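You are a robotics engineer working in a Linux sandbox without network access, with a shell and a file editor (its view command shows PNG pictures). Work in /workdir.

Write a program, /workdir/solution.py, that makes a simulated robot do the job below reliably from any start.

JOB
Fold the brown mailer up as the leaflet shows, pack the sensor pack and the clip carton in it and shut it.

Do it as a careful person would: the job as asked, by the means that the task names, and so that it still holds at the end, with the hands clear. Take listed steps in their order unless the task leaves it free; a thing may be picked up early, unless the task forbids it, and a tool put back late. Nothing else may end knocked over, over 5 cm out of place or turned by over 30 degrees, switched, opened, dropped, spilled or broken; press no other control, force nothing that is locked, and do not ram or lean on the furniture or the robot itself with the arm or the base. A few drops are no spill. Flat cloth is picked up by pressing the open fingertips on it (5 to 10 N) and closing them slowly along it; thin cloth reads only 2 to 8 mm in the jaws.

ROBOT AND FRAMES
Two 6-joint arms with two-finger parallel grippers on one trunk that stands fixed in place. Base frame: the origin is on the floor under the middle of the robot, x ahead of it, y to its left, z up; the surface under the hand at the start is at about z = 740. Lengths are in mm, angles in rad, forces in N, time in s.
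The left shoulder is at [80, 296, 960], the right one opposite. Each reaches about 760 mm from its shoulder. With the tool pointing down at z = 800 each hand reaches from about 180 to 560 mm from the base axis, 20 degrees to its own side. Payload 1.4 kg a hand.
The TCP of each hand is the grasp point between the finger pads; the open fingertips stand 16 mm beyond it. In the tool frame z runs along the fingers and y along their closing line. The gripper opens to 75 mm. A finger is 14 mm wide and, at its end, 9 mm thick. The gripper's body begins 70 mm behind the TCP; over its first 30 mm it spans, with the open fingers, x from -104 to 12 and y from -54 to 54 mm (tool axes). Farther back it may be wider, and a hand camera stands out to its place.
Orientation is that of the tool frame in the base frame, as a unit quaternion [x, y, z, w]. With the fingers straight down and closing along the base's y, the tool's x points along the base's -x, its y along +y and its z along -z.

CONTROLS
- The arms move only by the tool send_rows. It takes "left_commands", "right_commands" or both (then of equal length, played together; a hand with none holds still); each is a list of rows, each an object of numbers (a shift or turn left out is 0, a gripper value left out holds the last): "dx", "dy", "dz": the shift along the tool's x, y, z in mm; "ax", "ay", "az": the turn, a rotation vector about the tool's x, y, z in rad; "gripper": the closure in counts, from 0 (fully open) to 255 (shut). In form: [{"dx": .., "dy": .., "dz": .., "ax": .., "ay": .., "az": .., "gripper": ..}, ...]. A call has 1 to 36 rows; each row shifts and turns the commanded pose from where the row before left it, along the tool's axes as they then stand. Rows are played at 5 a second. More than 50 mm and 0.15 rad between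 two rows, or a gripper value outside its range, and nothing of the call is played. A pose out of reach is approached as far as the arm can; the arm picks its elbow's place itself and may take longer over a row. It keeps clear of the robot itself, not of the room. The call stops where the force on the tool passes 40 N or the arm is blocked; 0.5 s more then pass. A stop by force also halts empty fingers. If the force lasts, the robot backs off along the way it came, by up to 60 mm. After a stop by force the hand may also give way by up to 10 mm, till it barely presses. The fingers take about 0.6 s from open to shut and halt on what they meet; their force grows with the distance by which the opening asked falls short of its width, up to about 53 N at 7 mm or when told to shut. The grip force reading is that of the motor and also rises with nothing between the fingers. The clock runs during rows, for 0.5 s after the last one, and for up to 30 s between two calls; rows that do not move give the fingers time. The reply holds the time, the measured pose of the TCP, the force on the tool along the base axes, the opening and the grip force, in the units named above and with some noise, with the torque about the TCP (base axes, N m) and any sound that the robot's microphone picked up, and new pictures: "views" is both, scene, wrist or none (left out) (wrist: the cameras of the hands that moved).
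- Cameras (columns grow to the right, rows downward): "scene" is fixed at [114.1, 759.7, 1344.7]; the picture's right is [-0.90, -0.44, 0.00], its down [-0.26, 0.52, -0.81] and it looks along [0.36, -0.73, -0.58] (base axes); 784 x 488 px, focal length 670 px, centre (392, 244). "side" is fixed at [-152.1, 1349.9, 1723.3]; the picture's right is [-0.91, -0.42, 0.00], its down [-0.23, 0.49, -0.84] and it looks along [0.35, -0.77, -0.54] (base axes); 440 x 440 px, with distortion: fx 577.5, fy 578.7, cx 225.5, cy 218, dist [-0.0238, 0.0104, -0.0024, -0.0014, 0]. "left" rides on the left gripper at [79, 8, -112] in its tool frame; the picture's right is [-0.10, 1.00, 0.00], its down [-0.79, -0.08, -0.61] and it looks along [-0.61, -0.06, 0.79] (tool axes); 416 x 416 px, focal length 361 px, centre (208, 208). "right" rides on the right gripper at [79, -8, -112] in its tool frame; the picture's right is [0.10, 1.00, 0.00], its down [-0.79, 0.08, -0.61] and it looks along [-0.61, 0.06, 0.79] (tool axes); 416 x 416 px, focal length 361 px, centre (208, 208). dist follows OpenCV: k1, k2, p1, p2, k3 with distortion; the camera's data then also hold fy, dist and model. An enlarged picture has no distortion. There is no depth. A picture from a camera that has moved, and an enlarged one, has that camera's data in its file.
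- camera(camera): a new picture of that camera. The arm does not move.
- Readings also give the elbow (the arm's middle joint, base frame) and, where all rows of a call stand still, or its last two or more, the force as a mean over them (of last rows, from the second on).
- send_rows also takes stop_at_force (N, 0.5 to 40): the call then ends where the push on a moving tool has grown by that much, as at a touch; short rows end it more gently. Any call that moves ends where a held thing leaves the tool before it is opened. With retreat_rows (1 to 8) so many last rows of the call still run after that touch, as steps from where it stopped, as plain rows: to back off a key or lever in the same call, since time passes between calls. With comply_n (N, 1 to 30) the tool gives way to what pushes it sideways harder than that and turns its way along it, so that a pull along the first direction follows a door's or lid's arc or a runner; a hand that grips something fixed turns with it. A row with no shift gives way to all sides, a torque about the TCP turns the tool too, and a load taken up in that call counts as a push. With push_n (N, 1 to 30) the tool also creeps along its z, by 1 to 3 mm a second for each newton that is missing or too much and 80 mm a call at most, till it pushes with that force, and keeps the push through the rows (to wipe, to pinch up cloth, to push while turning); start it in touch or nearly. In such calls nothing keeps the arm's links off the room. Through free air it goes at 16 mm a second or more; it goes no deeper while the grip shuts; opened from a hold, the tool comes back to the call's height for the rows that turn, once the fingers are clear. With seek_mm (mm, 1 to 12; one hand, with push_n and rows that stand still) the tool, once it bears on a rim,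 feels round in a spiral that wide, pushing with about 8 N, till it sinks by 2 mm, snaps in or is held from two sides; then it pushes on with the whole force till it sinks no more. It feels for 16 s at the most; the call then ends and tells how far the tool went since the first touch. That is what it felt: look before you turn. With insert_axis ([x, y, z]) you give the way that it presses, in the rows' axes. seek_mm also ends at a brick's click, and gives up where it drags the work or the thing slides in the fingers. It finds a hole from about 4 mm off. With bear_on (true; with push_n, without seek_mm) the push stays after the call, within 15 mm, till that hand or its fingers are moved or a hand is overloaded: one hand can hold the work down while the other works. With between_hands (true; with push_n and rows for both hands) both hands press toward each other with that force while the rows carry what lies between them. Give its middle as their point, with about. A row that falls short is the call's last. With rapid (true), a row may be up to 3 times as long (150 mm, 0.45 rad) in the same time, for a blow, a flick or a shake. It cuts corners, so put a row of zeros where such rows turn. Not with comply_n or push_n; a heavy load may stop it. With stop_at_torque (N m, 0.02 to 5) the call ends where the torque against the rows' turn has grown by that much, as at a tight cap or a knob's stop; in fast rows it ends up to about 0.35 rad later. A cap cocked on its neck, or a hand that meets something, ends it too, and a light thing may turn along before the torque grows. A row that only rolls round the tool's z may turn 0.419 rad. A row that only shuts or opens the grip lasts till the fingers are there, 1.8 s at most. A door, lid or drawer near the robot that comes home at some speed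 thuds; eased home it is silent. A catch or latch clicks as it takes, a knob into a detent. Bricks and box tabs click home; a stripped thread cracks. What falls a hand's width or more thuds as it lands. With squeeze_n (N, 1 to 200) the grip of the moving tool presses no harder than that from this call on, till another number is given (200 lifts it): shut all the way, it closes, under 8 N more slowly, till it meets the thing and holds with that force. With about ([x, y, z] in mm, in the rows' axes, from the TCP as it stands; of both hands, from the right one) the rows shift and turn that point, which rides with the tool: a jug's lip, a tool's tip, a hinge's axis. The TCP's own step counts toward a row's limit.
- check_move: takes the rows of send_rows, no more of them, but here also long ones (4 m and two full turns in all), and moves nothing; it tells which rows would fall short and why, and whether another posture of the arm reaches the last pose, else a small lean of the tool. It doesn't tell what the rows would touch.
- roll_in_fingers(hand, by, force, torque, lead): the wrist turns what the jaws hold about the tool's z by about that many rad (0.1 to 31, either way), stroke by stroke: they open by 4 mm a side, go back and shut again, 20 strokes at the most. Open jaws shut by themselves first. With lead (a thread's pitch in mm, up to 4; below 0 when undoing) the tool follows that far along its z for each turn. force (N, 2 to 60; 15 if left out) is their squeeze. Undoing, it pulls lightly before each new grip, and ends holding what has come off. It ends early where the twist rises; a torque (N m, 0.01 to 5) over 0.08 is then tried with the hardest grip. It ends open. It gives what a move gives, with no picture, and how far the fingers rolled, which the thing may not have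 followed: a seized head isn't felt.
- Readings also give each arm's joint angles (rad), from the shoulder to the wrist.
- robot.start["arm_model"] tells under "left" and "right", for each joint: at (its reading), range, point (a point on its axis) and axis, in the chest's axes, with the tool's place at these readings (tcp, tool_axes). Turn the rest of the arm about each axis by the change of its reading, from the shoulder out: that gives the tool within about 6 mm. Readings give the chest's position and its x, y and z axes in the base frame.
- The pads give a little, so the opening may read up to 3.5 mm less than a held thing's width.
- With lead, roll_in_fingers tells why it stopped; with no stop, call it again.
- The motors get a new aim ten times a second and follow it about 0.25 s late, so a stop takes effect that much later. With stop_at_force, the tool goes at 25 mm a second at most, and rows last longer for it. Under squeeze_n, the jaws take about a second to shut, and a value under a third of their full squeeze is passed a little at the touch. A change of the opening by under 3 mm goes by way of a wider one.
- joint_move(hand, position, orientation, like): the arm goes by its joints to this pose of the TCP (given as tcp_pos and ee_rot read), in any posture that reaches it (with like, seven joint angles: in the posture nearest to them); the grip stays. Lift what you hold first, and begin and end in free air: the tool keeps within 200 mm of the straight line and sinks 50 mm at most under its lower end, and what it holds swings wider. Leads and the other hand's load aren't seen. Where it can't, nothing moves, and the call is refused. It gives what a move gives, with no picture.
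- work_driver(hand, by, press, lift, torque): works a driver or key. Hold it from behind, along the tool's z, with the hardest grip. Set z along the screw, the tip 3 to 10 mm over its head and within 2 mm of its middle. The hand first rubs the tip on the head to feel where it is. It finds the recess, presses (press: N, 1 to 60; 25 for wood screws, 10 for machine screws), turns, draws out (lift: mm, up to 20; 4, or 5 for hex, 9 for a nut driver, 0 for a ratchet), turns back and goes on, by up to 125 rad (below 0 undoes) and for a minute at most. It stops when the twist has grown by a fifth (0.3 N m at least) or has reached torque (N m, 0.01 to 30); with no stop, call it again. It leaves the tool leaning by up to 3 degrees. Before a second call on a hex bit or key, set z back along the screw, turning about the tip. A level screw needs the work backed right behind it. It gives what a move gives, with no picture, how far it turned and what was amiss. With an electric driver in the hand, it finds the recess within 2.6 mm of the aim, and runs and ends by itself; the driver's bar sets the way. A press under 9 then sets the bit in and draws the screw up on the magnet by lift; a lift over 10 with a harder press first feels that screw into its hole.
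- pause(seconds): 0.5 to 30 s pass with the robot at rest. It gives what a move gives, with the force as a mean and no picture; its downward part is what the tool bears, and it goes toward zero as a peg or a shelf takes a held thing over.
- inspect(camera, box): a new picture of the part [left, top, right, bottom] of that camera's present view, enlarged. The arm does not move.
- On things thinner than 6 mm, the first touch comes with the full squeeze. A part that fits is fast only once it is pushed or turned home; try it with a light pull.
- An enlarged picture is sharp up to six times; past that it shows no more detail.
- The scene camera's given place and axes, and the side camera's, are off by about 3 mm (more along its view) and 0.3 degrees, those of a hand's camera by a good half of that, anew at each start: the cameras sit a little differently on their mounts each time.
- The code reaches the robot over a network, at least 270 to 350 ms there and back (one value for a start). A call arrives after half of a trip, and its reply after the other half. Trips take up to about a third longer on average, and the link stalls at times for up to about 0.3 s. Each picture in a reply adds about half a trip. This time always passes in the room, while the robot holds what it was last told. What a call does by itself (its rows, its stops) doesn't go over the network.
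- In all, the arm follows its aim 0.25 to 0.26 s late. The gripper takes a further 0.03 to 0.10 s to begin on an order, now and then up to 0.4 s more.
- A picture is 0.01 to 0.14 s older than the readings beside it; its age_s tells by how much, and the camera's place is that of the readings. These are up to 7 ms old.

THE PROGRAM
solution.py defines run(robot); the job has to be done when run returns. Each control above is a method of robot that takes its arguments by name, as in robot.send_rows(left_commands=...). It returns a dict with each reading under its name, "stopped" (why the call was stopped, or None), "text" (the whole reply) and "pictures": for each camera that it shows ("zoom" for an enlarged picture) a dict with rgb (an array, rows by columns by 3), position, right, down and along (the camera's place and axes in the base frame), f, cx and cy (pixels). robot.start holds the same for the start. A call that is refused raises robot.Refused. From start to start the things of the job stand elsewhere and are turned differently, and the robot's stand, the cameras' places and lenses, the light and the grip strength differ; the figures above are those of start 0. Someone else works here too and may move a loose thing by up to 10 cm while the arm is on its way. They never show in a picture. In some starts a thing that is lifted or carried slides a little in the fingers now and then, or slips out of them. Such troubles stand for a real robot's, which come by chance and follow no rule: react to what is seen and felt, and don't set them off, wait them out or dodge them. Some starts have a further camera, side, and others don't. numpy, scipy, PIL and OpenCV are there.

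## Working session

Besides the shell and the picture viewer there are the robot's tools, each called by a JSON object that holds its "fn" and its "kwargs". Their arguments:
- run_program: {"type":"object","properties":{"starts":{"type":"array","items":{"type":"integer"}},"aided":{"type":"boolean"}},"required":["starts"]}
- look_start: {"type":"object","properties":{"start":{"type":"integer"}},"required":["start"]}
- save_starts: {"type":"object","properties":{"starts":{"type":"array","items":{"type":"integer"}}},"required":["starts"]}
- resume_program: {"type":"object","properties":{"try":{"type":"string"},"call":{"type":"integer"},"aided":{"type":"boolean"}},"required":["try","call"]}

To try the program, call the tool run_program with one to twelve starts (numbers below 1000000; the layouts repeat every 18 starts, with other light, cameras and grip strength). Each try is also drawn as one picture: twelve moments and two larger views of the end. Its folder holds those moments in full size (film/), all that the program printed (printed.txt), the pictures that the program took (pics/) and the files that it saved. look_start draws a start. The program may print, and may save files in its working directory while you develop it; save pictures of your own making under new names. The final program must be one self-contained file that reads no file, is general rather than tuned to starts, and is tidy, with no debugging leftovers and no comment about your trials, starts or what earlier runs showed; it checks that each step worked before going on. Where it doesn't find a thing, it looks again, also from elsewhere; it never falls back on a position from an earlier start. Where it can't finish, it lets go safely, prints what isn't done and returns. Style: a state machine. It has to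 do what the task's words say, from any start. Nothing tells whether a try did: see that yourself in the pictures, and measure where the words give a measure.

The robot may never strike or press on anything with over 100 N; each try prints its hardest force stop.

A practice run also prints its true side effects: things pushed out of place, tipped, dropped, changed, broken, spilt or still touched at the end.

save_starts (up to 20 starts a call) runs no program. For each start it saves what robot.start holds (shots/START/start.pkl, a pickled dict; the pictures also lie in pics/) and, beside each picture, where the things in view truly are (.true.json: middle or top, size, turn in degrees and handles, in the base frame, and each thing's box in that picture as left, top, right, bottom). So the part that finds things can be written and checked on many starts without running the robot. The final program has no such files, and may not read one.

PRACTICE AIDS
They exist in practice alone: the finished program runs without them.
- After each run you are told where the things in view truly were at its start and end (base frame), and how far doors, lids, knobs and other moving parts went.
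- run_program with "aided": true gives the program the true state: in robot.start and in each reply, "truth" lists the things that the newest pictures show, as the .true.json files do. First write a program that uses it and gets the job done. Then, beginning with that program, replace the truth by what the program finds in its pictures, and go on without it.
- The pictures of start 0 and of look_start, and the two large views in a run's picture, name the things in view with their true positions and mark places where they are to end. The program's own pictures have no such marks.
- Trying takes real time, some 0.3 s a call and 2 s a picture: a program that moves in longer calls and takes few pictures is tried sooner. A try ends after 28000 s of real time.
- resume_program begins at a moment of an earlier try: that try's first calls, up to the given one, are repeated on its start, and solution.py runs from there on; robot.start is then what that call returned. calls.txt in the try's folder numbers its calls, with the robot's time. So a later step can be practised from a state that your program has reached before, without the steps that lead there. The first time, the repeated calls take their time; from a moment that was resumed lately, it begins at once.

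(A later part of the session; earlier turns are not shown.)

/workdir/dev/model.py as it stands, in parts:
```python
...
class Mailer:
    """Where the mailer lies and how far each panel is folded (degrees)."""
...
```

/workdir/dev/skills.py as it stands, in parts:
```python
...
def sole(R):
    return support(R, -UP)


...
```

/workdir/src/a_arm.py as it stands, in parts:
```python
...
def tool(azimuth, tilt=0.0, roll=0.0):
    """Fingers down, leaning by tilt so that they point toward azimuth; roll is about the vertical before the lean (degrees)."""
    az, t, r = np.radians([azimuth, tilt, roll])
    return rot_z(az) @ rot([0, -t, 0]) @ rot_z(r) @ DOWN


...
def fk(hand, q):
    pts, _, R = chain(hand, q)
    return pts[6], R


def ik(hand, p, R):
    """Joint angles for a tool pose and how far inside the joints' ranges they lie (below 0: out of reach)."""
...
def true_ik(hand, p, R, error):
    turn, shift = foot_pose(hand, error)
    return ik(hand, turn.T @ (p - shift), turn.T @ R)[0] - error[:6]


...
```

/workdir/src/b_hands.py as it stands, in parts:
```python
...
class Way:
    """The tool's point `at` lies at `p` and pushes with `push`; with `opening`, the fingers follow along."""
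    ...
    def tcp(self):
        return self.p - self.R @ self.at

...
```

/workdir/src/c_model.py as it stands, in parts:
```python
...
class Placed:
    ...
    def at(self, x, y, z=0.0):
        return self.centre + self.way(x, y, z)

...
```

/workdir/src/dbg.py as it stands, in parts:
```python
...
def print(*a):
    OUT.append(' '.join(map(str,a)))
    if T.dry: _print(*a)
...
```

```bash
cd /workdir; cat src/dbg.py bb.py off2.py sh.sh dry2.py
```

```text
# ================= practice harness (not part of the final program)
import pickle, time, traceback, zlib, base64
np.set_printoptions(precision=1, suppress=True, linewidth=200)
NAMES={'front wall':'front','back wall':'back','lid':'lid','tuck flap':'tuck'}
for t,n in (('L','left'),('R','right')):
    NAMES.update({n+' '+a:b+t for a,b in [('front ear','front_ear'),('back ear','back_ear'),('outer wall','outer'),('wall top','top'),('inner wall','inner'),('lid wing','wing')]})
_print=print; OUT=[]
def print(*a):
    OUT.append(' '.join(map(str,a)))
    if T.dry: _print(*a)
class Tap:
    def __init__(s,robot):
        s.r=robot; s.start=dict(robot.start); s.n=STATE.get('n',0); s.things=dict(STATE.get('things',{})); s.log=[]; s.Refused=robot.Refused; s.dry=hasattr(type(robot),'dry'); s.note(robot.start,'start')
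    def note(s,rep,name):
        for t in rep.get('truth') or []: s.things[t['name'].replace('brown mailer ','')]=t
        s.log.append({k:v for k,v in rep.items() if k not in('pictures','truth','arm_model')}|{'call':name,'n':s.n,'things':{k:(t.get('now'),t.get('centre'),t.get('yaw'),t.get('tilt')) for k,t in s.things.items()}}); s.log[-1]=pickle.dumps(s.log[-1])
        for l in rep.get('text','').split('\n'):
            if l.strip() and not l.startswith(('time_s','left_','right_','chest ','left joints','right joints','stops so far')) and name not in ('start','camera','inspect') and 'pics/' not in l and 'picture' not in l: print('  >>#%d'%s.n,l[:160])
    def __getattr__(s,name):
        def call(**k):
            try: rep=getattr(s.r,name)(**k)
            finally: s.n+=1
            s.note(rep,name); return rep
        return call
def biased(t):
    c0,c1,dy=getattr(J,'bias',((0,0),(0,0),0))
    return np.r_[c1,0]+rot_z(np.radians(dy))@(np.r_[t['centre'][:2],0]-np.r_[c0,0]),float(t['yaw'])+dy
def true_box():
    m=T.things.get('brown mailer')
    if not m: return None
    b=Mailer(*biased(m))
    for n,t in T.things.items():
        if n in NAMES: b.angle[NAMES[n]]=t['now']
    return b
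def true_item(name):
    t=T.things.get(name)
    return t and Placed(*biased(t),t['centre'][2]-8.5)
def short(k): return k.replace('front','f').replace('back','b').replace('_ear','e').replace('outer','o').replace('inner','i').replace('top','t').replace('wing','w')
def show(b):
    return '%.0f,%.0f,%.0f '%(*b.centre[:2],b.yaw)+' '.join('%s=%.0f'%(short(k),v) for k,v in b.angle.items() if abs(v)>1.5 and not (k[-1] in 'LR' and k[0]!='w' and abs(v-90)<2.6 and b.angle['inner'+k[-1]]>80))
def say(tag,hand=None,when=True):
    if not when: return
    b=true_box() or J.box; m=T.things.get('brown mailer'); t=''
    if hand:
        g=J.hands.goal[hand]; p=J.hands.point(hand,g.at)
        t='%s err%s F%s g%.0f'%(b.local(p),(p-g.p)@b.axes(),np.array(J.hands.reply[hand+'_ft_force'])@b.axes(),J.hands.gap(hand))
    print('  #%d'%T.n,tag,t,('| '+show(b)+(' z%s t%s'%(m['centre'][2],m['tilt']) if m and (m['tilt'] or m['centre'][2]>741) else '')) if hand else '')
def plain(v): return dict(name=v.name,png=cv2.imencode('.png',v.rgb)[1].tobytes(),f=v.f,centre=v.centre,pose=v.pose,opening=getattr(v,'opening',None),q=getattr(v,'q',None),given=v.given)
def pbox(b): return b and (b.centre.tolist(),float(b.yaw),{k:float(v) for k,v in getattr(b,'angle',{}).items()})
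LOOKS=[]; MARKS={}; T0=time.time()
def flush(keep):
    if len(LOOKS)>keep: pickle.dump(LOOKS,open('looks%04d.pkl'%T.n,'wb')); LOOKS.clear()
def mark(state):
    H=J.hands; flush(5)
    MARKS[T.n]=dict(n=T.n,state=state,things=dict(T.things),box=pbox(J.box),items={k:pbox(v) for k,v in J.items.items()},tabs=dict(J.tabs),visits=dict(J.visits),stage=J.stage,depth=float(J.depth),
        fixed=J.eyes.fixed,mounts={k:v.tolist() for k,v in J.eyes.mounts.items()},offset={k:v.tolist() for k,v in H.offset.items()},opening=dict(H.opening),clicks=H.clicks,
        hands={h:[np.array(x,float).tolist() for x in (*H.command[h],H.lag[h],H.goal[h].p,H.goal[h].R,H.goal[h].push,H.goal[h].at)] for h in SIDE},extra={k:getattr(J,k) for k in EXTRA if hasattr(J,k)})
    b=true_box() or J.box
    print('@%d %s t=%.0f | %s'%(T.n,state.upper(),H.reply.get('time_s',0),show(b) if b else ''))
    if state==OPT.get('stop') or len(MARKS)>OPT.get('steps',99) or J.visits[state]>OPT.get('tries',3) or H.reply.get('time_s',0)>OPT.get('tmax',2500): raise Stop()
EXTRA=('done','bias')
class Stop(Exception): pass
class TestEyes(Eyes):
    def calibrate(s,views,box,reaches):
        if T.dry:
            b=true_box(); box.centre,box.yaw=b.centre,b.yaw; return 1
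        q=super().calibrate(views,box,reaches); m=T.things.get('brown mailer')
        if m:
            J.bias=(m['centre'][:2],box.centre[:2].tolist(),float(wrap(box.yaw-m['yaw'])))
            print('  cal %.2f err %s %.1f'%(q,box.centre[:2]-m['centre'][:2],J.bias[2]))
            if abs(J.bias[2])<0.6: J.bias=J.bias[:2]+(0.,)
        LOOKS.append(dict(kind='cal',n=T.n,views=[plain(v) for v in views],fit=pbox(box),offset=dict(s.hands.offset),mounts=dict(s.mounts))) if len(views)>8 else 0
        return q
    def search_blank(s,views): return true_box() if T.dry else super().search_blank(views)
    def fit_mailer(s,views,box,panels,*a,**k):
        if T.dry: return box
        b=true_box()
        LOOKS.append(dict(kind='box',n=T.n,views=[plain(v) for v in views],prior=pbox(box),panels=panels,truth=pbox(b),items={k:pbox(v) for k,v in J.items.items()},state=MARKS[max(MARKS)]['state'] if MARKS else ''))
        if b and OPT.get('truth'): return b
        t0=time.process_time(); f=super().fit_mailer(views,box,panels,*a,**k); LOOKS[-1]['fit']=pbox(f)
        if b: print('  fit err %s %.1f %s (%.0fs)'%(b.local(f.centre)[:2],wrap(f.yaw-b.yaw),' '.join('%s%+.0f'%(short(k),f.angle[k]-v) for k,v in b.angle.items() if abs(f.angle[k]-v)>2.5),time.process_time()-t0))
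        else: print('  fit',show(f))
        return f
    def spot_item(s,name,views,box,items,near=None):
        t=true_item(name)
        if T.dry: return near or J.laid.get(name) or t
        LOOKS.append(dict(kind='item',n=T.n,name=name,views=[plain(v) for v in views],box=pbox(box),items={k:pbox(v) for k,v in items.items()},near=pbox(near),truth={k:pbox(true_item(k)) for k in ITEM_SIZE},truebox=pbox(true_box())))
        if OPT.get('truth') and T.things:
            seen=t and any(((u>25)&(u<np.array(v.rgb.shape[1::-1])-25)).all() for v in views for u in [v.project(t.at(0,0,17))])
            return t if seen else None
        f=super().spot_item(name,views,box,items,near); LOOKS[-1]['fit']=pbox(f)
        if t: print('  %s %s'%(name,f and 'err %s %.0f'%(f.centre-t.centre,wrap(f.yaw-t.yaw,180))))
        else: print('  %s %s'%(name,f and '%s %.0f'%(f.centre,f.yaw)))
        return f
class TestJob(Job):
    laid={}
    def move_item(s,name,goal):
        keep=s.find
        if T.dry:
            calls=[]
            def find(n):
                calls.append(1)
                if len(calls)>1: s.laid[name]=goal
                return keep(n)
            s.find=find
        try: super().move_item(name,goal)
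        finally: s.find=keep
def run(robot):
    global J,T
    T=Tap(robot)
    if STATE: T.start['pictures']=dict.fromkeys(STATE['fixed'])
    J=TestJob(T); H=J.hands; J.eyes=TestEyes(T,H)
    if STATE:
        S=STATE; J.box=S['box'] and Mailer(*S['box']); J.items={k:Placed(v[0],v[1],v[0][2]) for k,v in S['items'].items()}
        J.tabs,J.visits,J.stage,J.depth=S['tabs'],Counter(S['visits']),S['stage'],S['depth']; J.visits[S['state']]-=1
        J.eyes.mounts={k:np.array(v) for k,v in S['mounts'].items()}; H.offset={k:np.array(v) for k,v in S['offset'].items()}; H.opening,H.clicks=S['opening'],S['clicks']
        for k,v in S['extra'].items(): setattr(J,k,v)
        for h,v in S['hands'].items():
            v=[np.array(x) for x in v]; H.command[h]=tuple(v[:2]); H.lag[h]=v[2]; H.goal[h]=Way(*v[3:])
    try: exp() if 'exp' in globals() else J.run()
    except Stop: pass
    except Exception: print(traceback.format_exc()[-900:])
    finally:
        b=true_box() or J.box
        print('END #%d t=%.0f cpu=%.0f real=%.0f..%.0f | %s'%(T.n,H.reply.get('time_s',0),time.process_time(),T0%10000,time.time()%10000,show(b) if b else ''))
        if not T.dry:
            open('dbg.txt','w').write('\n'.join(OUT)+'\n'); _print(OUT[-1][:150])
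            flush(0)
            for n,v in (('log',T.log),('marks',MARKS)): pickle.dump(v,open(n+'.pkl','wb'))
"""bb.py [k=v ...] [from=RUN@CALL] [exp=FILE] [dry=S1,S2]: builds the practice version of solution.py"""
import sys,glob,pickle,subprocess,os
os.chdir('/workdir')
opt=dict(a.split('=',1) for a in sys.argv[1:]); state={}
if 'from' in opt:
    r,c=opt['from'].split('@'); d=glob.glob('runs/%03d_*'%int(r))[0]; state=pickle.load(open(d+'/marks.pkl','rb'))[int(c)]
    print(d,state['state'])
o={k:(int(v) if v.lstrip('-').isdigit() else v) for k,v in opt.items() if k not in('from','exp','dry')}
src=''.join(open(f).read() for f in sorted(glob.glob('src/[a-z]_*.py')))+open('src/dbg.py').read()
if 'exp' in opt: src+=open(opt['exp']).read()
src+='\nOPT=%r\nSTATE=%r\n'%(o,state)
compile(src,'solution.py','exec'); open('solution.py','w').write(src)
if 'dry' in opt:
    for s in opt['dry'].split(','): subprocess.run(['python3','dry2.py',s]+([d,c] if state else []))
import glob,pickle,json,numpy as np
exec(compile(''.join(open(f).read() for f in sorted(glob.glob('/workdir/src/[a-z]_*.py'))),'src','exec'))
np.set_printoptions(precision=1,suppress=True,linewidth=200)
def say(*a,**k): pass
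def bare(box=None):
    J=Job.__new__(Job); J.box=box; J.items={}; J.depth=585.; return J
FORMED={k:90. for k in PANELS if k[-1] in 'LR' and k[0]!='w'}|{'front':86,'back':85}
#!/bin/bash
# sh.sh RUN [FROM TO] : debug text of a run
d=$(ls -d /workdir/runs/$(printf %03d ${1%_*})_start$([[ $1 == *_* ]] && echo ${1#*_} || echo "*")); f=$d/dbg.txt; [ -f $f ] || f=$d/printed.txt
grep -v 'stops so far' $f | sed 's/ (the readings are from.*//; s/the force on the tool passed its limit/FORCE/; s/ t=[0-9]* |/ |/; s/  */ /g; s/\[ /[/g' | awk -v a=${2:-0} -v b=${3:-99999} '{if(match($0,/[#@][0-9]+/)) n=substr($0,RSTART+1,RLENGTH-1)+0; if(n>=a&&n<=b)print}' | cut -c1-${W:-150}
"""dry2.py START [RUNDIR CALL]: plays solution.py on a mock (the fit returns the prior); reports reach and arm gap."""
import sys,pickle,json,glob,io,contextlib,os
import numpy as np
from scipy.spatial.transform import Rotation
G={'__name__':'dataclasses'}; exec(compile(open('solution.py').read(),'solution.py','exec'),G)
s=int(sys.argv[1]); st=pickle.load(open(f'shots/{s%18}/start.pkl','rb')); th={}
for f in glob.glob(f'shots/{s%18}/pics/*.true.json'):
    for t in json.load(open(f))['things']: th[t['name']]=t
st['truth']=list(th.values())
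if len(sys.argv)>2:
    for e in pickle.load(open(sys.argv[2]+'/log.pkl','rb')):
        if isinstance(e,bytes): e=pickle.loads(e)
        if e.get('n',0)>int(sys.argv[3]): break
        if 'left_tcp_pos' in e: st.update(e)
    st['truth']=[]
st['text']=''; st['stopped']=None
class M:
    start=st; cur=dict(st); dry=1; n=0; Refused=KeyError
    def send_rows(s,**k):
        s.cur=dict(s.cur); s.cur['pictures']=st['pictures']; tr={}; s.n+=1; s.cur['truth']=[]; s.cur['text']=''
        for h in ('left','right'):
            p=np.array(s.cur[h+'_tcp_pos']); R=Rotation.from_quat(s.cur[h+'_ee_rot']).as_matrix(); worst=(9,); tr[h]=[(p,R)]
            for r in k.get(h+'_commands',[]):
                p=p+R@[r.get(a,0) for a in('dx','dy','dz')]; R=R@G['rot']([r.get(a,0) for a in('ax','ay','az')])
                if 'gripper' in r:
                    g=75*(1-r['gripper']/255)
                    if k.get('squeeze_n')==15: g=48
                    if k.get('squeeze_n')==8: s.cur['text']='click click'
                    s.cur[h+'_finger_gap']=g
                tr[h].append((p,R)); q,m=G['ik'](h,p,R)
                if m<worst[0]: worst=(round(m,2),p.round(),np.degrees(q).round())
                C,r=G['arm_balls'](h,p,R); b=(np.hypot(np.maximum(C[:,0]-160,0),np.maximum(C[:,2]-860,0))-r).min()
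                if b<5: worst=(-1,'body',round(b),p.round())
            if worst[0]<.02: print('!!path',s.n,h,*worst)
            s.cur[h+'_tcp_pos']=p; s.cur[h+'_ee_rot']=Rotation.from_matrix(R).as_quat()
        g=min(G['ball_gap'](*[G['arm_balls'](h,*tr[h][min(i,len(tr[h])-1)]) for h in tr]) for i in range(max(map(len,tr.values()))))
        if g<10: print('!!gap',s.n,round(g),s.cur['left_tcp_pos'].round(),s.cur['right_tcp_pos'].round())
        return s.cur
    def inspect(s,camera,box=None): s.n+=1; return {'pictures':{**st['pictures'],'zoom':st['pictures']['scene']}}
    def camera(s,camera): return s.inspect(camera)
    def pause(s,**k): s.n+=1; return s.cur
b=io.StringIO()
with contextlib.redirect_stdout(b): G['run'](M())
open('v/dry%d.txt'%s,'w').write(b.getvalue())
out=[]; last=''
for l in b.getvalue().split('\n'):
    if l[:1]=='@': last=l.split(' t=')[0]
    elif l.strip() and (l[:3] not in('  #','  >') or 'tight' in l or 'holder' in l):
        out+=[last]*bool(last)+[l]; last=''
print('== dry',s); print('\n'.join(out)[:int(os.environ.get('N',1500))])
```

```bash
cd /workdir; cp -r src src_061; grep -h -A1 -B1 "out of reach" runs/061_start13/dbg.txt runs/061_start3/dbg.txt | cut -c1-230 | head -24; python3 - <<'E'
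import pickle,glob,re
seen=set()
for d in sorted(glob.glob('runs/061_*')):
    for e in pickle.load(open(d+'/log.pkl','rb')):
        e=pickle.loads(e); t=e.get('text','')
        for l in t.split('\n'):
            if 'out of reach' in l or 'left the tool' in l:
                k=re.sub(r'[\d.]+','N',l)
                if k not in seen: seen.add(k); print(d[-7:],e['n'],repr(e.get('stopped')),l[:330])
E
for s in 0 1 2 3 4 5 8 10 11 13 15 16; do echo -n "$s: "; grep -h -m1 "PRY SIDE\|SQUARE" runs/061_start$s/dbg.txt | sed 's/t=[0-9]* //' | cut -c1-120; done
```

```text
@463 ROLL SIDE R t=1253 | 418,-2,-90 f=87 b=83 lid=-46 feR=85 beR=82 tR=16 iR=2 feL=87 beL=85
  >>#470 right hand out of reach, approached as far as the arm can: row 14 (row 14: the arm would meet the other arm; short by 1.0 mm and 0.052 rad)
roll side R: the arm was stopped: a pose was out of reach
@489 FOLD EARS L t=1324 | 350,160,-103 f=75 b=76 lid=-44 feR=85 beR=84 oR=40 tR=33 iR=6 feL=68 beL=85
--
  #624 held [-424.3  -13.9   -1.1] err[-1.3 -2.9 -3.6] F[ 0.3 -0.5  0.4] g49 | 417,-12,-90 f=86 b=84 lid=-44
  >>#628 left hand out of reach, approached as far as the arm can: row 1 (row 1: the arm can't take that pose from this posture; short by 0.0 mm and 0.087 rad)
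pack sensor pack: the arm was stopped: a pose was out of reach
  >>#630 left hand out of reach, approached as far as the arm can: row 1 (row 1: the arm can't take that pose from this posture; short by 13.0 mm and 0.0 rad)
backing off: the arm was stopped: a pose was out of reach
  #630 tight left 0 need -6  
--
pack sensor pack: the fingers missed the sensor pack
  >>#678 left hand out of reach, approached as far as the arm can: row 1 (row 1: the arm can't take that pose from this posture; short by 0.0 mm and 0.07 rad)
backing off: the arm was stopped: a pose was out of reach
  #678 tight left -4 need -13  
_start1 622 None left hand out of reach, approached as far as the arm can: row 8 (row 8: the arm would meet the other arm; short by 16.0 mm and 0.087 rad)
_start1 634 None right hand out of reach, approached as far as the arm can: row 9 (row 9: the arm would meet the robot's body; short by 3.0 mm and 0.035 rad)
_start1 637 None right hand out of reach, approached as far as the arm can: row 1 (row 1: the arm can't take that pose from this posture; short by 0.0 mm and 0.07 rad)
_start1 643 None left hand out of reach, approached as far as the arm can: row 6 (row 6: joint 4 at its end (1 is at the shoulder); short by 7.0 mm and 0.035 rad)
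start10 422 'stopped in row 4 (right hand): the held thing left the tool; the commanded pose is now the measured one' stopped in row 4 (right hand): the held thing left the tool; the commanded pose is now the measured one
start10 507 None right hand out of reach, approached as far as the arm can: row 21 (row 21: the arm would meet the other arm; short by 3.0 mm and 0.035 rad)
start11 512 None left hand out of reach, approached as far as the arm can: row 16 (row 16: the arm would meet the robot's body; short by 14.0 mm and 0.07 rad)
_start3 628 None left hand out of reach, approached as far as the arm can: row 1 (row 1: the arm can't take that pose from this posture; short by 0.0 mm and 0.087 rad)
0: 1: @485 SQUARE WALLS R | 424,-17,-92 f=74 b=66 lid=-45 feR=85 beR=85 feL=88 beL=82
2: @410 SQUARE WALLS R | 420,1,-91 f=72 b=70 lid=-46 feR=82 beR=84 feL=85 beL=82
3: @470 SQUARE WALLS R | 420,-18,-90 f=73 b=66 lid=-44 feR=85 beR=86 feL=86 beL=80
4: @464 SQUARE WALLS R | 419,-20,-91 f=72 b=63 lid=-44 feR=83 beR=85 feL=87 beL=83
5: 8: @403 SQUARE WALLS R | 419,-0,-87 f=75 b=72 lid=-45 feR=87 beR=80 feL=86 beL=82
10: @360 SQUARE WALLS R | 424,3,-89 f=73 b=70 lid=-46 feR=86 beR=80 feL=85 beL=82
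11: @406 SQUARE WALLS R | 422,-1,-91 f=75 b=69 lid=-46 feR=83 beR=82 feL=87 beL=83
13: @413 SQUARE WALLS R | 419,-2,-90 f=75 b=71 lid=-45 feR=85 beR=84 feL=87 beL=85
15: @463 SQUARE WALLS R | 422,-1,-91 f=74 b=71 lid=-46 feR=84 beR=86 feL=84 beL=84
16: @441 SQUARE WALLS R | 420,-2,-89 f=75 b=68 lid=-43 feR=88 beR=80 feL=86 beL=81
```

```bash
cd /workdir; python3 - <<'E'
import pickle,numpy as np
np.set_printoptions(precision=3,suppress=True,linewidth=200)
for d,ns,h in (('061_start3',(625,626,627,628,629,630,677,678),'left'),('061_start1',(636,637),'right')):
  for e in pickle.load(open('runs/'+d+'/log.pkl','rb')):
    e=pickle.loads(e)
    if e['n'] in ns: print(d,e['n'],np.array(e[h+'_joint angles']),e[h+'_tcp_pos'])
E
./sh.sh 61_13 405 470 | grep -v heard| cut -c1-140; ./sh.sh 61_4 464 560 | cut -c1-130
```

```text
061_start3 625 [-0.269  0.684  0.     1.464  1.087  1.593 -0.232] [403.2, 409.1, 846.4]
061_start3 626 [ 0.752  1.262  0.     0.36   1.513  1.581 -0.78 ] [439.8, -11.0, 848.1]
061_start3 627 [ 0.757  1.18   0.     0.777  1.318  1.587 -0.784] [410.7, 14.7, 790.7]
061_start3 628 [ 0.756  1.182  0.     0.78   1.346  1.587 -0.784] [405.8, 20.5, 790.6]
061_start3 629 [ 0.756  1.18   0.     0.785  1.337  1.587 -0.784] [406.1, 20.2, 790.0]
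061_start3 630 [ 0.754  1.367  0.     0.485  1.484  1.585 -0.784] [413.7, 14.0, 774.2]
061_start3 677 [ 0.679  1.143  0.     0.972  1.1    1.616 -0.677] [431.6, 45.5, 758.2]
061_start3 678 [ 0.684  1.14   0.     0.972  1.129  1.625 -0.668] [425.4, 48.5, 761.2]
061_start1 636 [-0.86   0.354  0.     2.381  0.89   1.035 -0.67 ] [188.4, -355.2, 817.7]
061_start1 637 [-0.855  0.353  0.     2.374  0.935  1.021 -0.667] [187.3, -349.3, 825.6]
@413 SQUARE WALLS R | 419,-2,-90 f=75 b=71 lid=-45 feR=85 beR=84 feL=87 beL=85
 #415 back [89.5 12.3 46.3] err[2.1 -2.1 -0.4] F[-0.6 1.7 3.7] g0 | 419,-2,-90 f=75 b=92 lid=-48 feR=85 beR=80 feL=87 beL=85
 #419 front [85.3 -14. 47.5] err[-1.2 0.4 0.8] F[-0.1 -1.4 3.1] g0 | 419,-2,-90 f=92 b=83 lid=-46 feR=87 beR=82 feL=87 beL=85
@435 PRY SIDE R | 418,-2,-90 f=87 b=83 lid=-46 feR=85 beR=82 feL=87 beL=85
 #442 edge 0.6 [202.8 -1.2 0.6] err[-2.2 -1.2 -0.2] F[7.3 -2.4 3.2] g0 | 418,-2,-90 f=87 b=83 lid=-46 feR=85 beR=82 feL=87 beL=85
 #444 pried [176.6 -1.4 50.4] err[1.5 -1.4 0.1] F[2.7 -0.5 0.6] g0 | 418,-2,-90 f=87 b=83 lid=-46 feR=85 beR=82 tR=41 iR=16 feL=87 beL=85
@463 ROLL SIDE R | 418,-2,-90 f=87 b=83 lid=-46 feR=85 beR=82 tR=16 iR=2 feL=87 beL=85
 >>#470 right hand out of reach, approached as far as the arm can: row 14 (row 14: the arm would meet the other arm; short by 1.0 mm and 0.0
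roll side R: the arm was stopped: a pose was out of reach
@464 SQUARE WALLS R | 419,-20,-91 f=72 b=63 lid=-44 feR=83 beR=85 feL=87 beL=83
 #466 back [87.9 10.9 44.6] err[1.3 -3.4 -2.1] F[0.7 0.9 3.9] g0 | 419,-20,-91 f=72 b=92 lid=-48 feR=83 beR=80 feL=87 beL=83
 #470 front [86.2 -12.3 46.1] err[-1.9 2.2 -0.6] F[-0.8 -0.6 2.4] g0 | 419,-20,-91 f=92 b=83 lid=-46 feR=85 beR=81 feL=87 beL=83
@486 PRY SIDE R | 418,-20,-92 f=88 b=82 lid=-46 feR=83 beR=81 feL=87 beL=83
 #493 edge 0.1 [201.9 -1.4 -0.4] err[-3.1 -1.4 -0.6] F[6.6 -1.7 3.4] g0 | 418,-20,-92 f=88 b=82 lid=-46 feR=83 beR=81 feL=87 beL=8
 #495 pried [175.8 -1.7 49.4] err[0.7 -1.7 -0.4] F[2.9 -0.8 0.9] g0 | 418,-20,-92 f=88 b=82 lid=-46 feR=83 beR=81 tR=38 iR=19 feL=
@514 ROLL SIDE R | 418,-20,-92 f=88 b=82 lid=-46 feR=83 beR=81 tR=15 iR=5 feL=87 beL=83
 #521 up [41.5 -7.7 52.8] err[4.8 -2.7 -3.2] F[0.7 -0.5 2.1] g56 | 418,-20,-92 f=85 b=81 lid=-46 feR=90 beR=94 oR=90 tR=73 iR=28 f
 #525 over [55. -5.7 27.5] err[0.2 0.2 -1.3] F[-0.2 1.2 1.8] g32 | 418,-20,-91 f=85 b=82 lid=-45 feR=90 beR=92 oR=90 tR=78 iR=66 f
 #527 squeezed [82. -7.1 22.7] err[-1. -0.2 0.7] F[1.7 -2.3 0.5] g6 | 417,-15,-92 f=85 b=82 lid=-45 tR=72 iR=108 feL=86 beL=83
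 #533 squeezed [82.9 -8.1 22.4] err[0.9 -1. -0.3] F[-0.4 1.2 -0.1] g6 | 417,-15,-92 f=85 b=84 lid=-45 tR=86 iR=95 feL=86 beL=83
 >>#535 heard: click, click
@554 PRY SIDE L | 417,-15,-92 f=84 b=84 lid=-44 feL=86 beL=82
```

```bash
cd /workdir; python3 - <<'E'
import pickle,numpy as np
np.set_printoptions(precision=3,suppress=True,linewidth=200)
for e in pickle.load(open('runs/061_start3/log.pkl','rb')):
    e=pickle.loads(e)
    if e['n'] in (625,626,627,628,629,630): print(e['n'],e['time_s'],e['left_ee_rot'],e['left_ft_force'],e['left_finger_gap'],e['things']['sensor pack'][1:],e['things']['brown mailer'][1:],e['stopped'])
m=pickle.load(open('runs/061_start3/marks.pkl','rb')); k=max(m); print(np.degrees(m[k]['offset']['left'][:6]),m[k]['offset']['left'][6:9])
E
grep -n -B3 -A3 "#624" runs/061_start3/dbg.txt | cut -c1-150; grep -n "^62[4-9]\|^ *62[4-9]" runs/061_start3/calls.txt | cut -c1-200; ls runs/061_start3 | head -30
```

```text
625 1645.7 [-0.018, 0.999, -0.001, -0.048] [-2.8, -0.3, -1.9] 49.4 ([409.0, 414.0, 832.0], -180.0, 4) ([418.0, -12.0, 741.0], -90.0, 0) None
626 1649.8 [0.693, 0.721, 0.006, 0.004] [2.2, -2.7, -0.5] 49.4 ([446.0, -39.0, 854.0], 90.0, 7) ([419.0, -15.0, 741.0], -93.0, 0) None
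627 1652.6 [0.695, 0.716, 0.007, -0.067] [-7.2, 8.1, 7.7] 49.4 ([401.0, 4.0, 772.0], 90.0, 7) ([419.0, -15.0, 741.0], -93.0, 0) None
628 1655.0 [0.694, 0.715, 0.006, -0.083] [0.0, 1.7, -0.6] 61.3 ([399.0, 6.0, 750.0], 89.0, 0) ([413.0, -13.0, 741.0], -92.0, 0) None
629 1656.2 [0.694, 0.715, 0.006, -0.081] [0.6, -0.4, 1.0] 75.0 ([395.0, 6.0, 750.0], 88.0, 0) ([406.0, -13.0, 741.0], -92.0, 0) None
630 1657.3 [0.692, 0.715, 0.006, -0.097] [5.1, -4.1, -1.5] 75.0 ([404.0, 1.0, 751.0], 91.0, 0) ([418.0, -18.0, 741.0], -89.0, 0) None
[-0.092 -0.522 -0.422 -4.009 -1.137 -2.127] [-16.244637617666125, -1.0857112921509304, 0.21281181965297402]
78-  >>#597 heard: click, click
79-@616 PACK SENSOR PACK t=1625 | 417,-12,-90 f=86 b=84 lid=-44
80-  #619 pick left 0 12  
81:  #624 held [-424.3  -13.9   -1.1] err[-1.3 -2.9 -3.6] F[ 0.3 -0.5  0.4] g49 | 417,-12,-90 f=86 b=84 lid=-44
82-  >>#628 left hand out of reach, approached as far as the arm can: row 1 (row 1: the arm can't take that pose from this posture; short by 0.0 mm an
83-pack sensor pack: the arm was stopped: a pose was out of reach
84-  >>#630 left hand out of reach, approached as far as the arm can: row 1 (row 1: the arm can't take that pose from this posture; short by 13.0 mm a
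624:624 1643.9 s send_rows
625:625 1645.7 s send_rows
626:626 1649.8 s send_rows
627:627 1652.6 s send_rows
628:628 1655.0 s send_rows
629:629 1656.2 s send_rows
calls.txt
dbg.txt
film
film.png
log.pkl
looks0078.pkl
looks0140.pkl
looks0307.pkl
looks0470.pkl
looks0644.pkl
looks0692.pkl
marks.pkl
pics
printed.txt
solution.py
```

```bash
cd /workdir; python3 - <<'E'
exec(open('/workdir/off2.py').read())
np.set_printoptions(precision=3)
m=pickle.load(open('runs/061_start3/marks.pkl','rb')); M=m[616]; off=np.array(M['offset']['left']); b=Mailer(*M['box']); print(b.centre,b.yaw,M['items'])
for fl in (0,180):
  for z in (90,0):
    R=tool(b.yaw+fl,0); w=Way(b.at(0,4,5+z),R,at=(sole(R)[0],0,16)); q=true_ik('left',w.tcp(),R,off); print(fl,z,w.tcp(),ik('left',w.tcp(),R),q,fk('left',q)[0])
E
```

```text
[417.42  -12.328 740.   ] -90.0 {'sensor pack': ([406.42004830495216, 410.6719530046317, 739.5], -180.0, {}), 'clip carton': ([409.42004830495216, -409.3280469953683, 739.5], 179.0, {})}
0 90 [421.42  -12.328 851.   ] (array([ 0.778,  1.103,  0.66 ,  1.379,  1.571, -0.792]), np.float64(0.11331730180097793)) [ 0.756  1.278  0.349  1.606  1.587 -0.78 ] [423.536   3.614 846.605]
0 0 [421.42  -12.328 761.   ] (array([ 0.778,  1.169,  0.89 ,  1.083,  1.571, -0.792]), np.float64(0.2695648316920301)) [ 0.756  1.259  0.745  1.228  1.587 -0.779] [421.949   4.683 756.615]
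180 90 [421.42  -12.328 851.   ] (array([0.639, 0.774, 1.267, 1.101, 1.571, 2.209]), np.float64(-0.150433151554628)) [0.617 0.845 1.174 1.213 1.588 2.223] [423.911   2.532 840.802]
180 0 [421.42  -12.328 761.   ] (array([0.639, 0.911, 1.398, 0.832, 1.571, 2.209]), np.float64(-0.150433151554628)) [0.617 0.973 1.313 0.947 1.588 2.224] [422.378   3.305 750.973]
```

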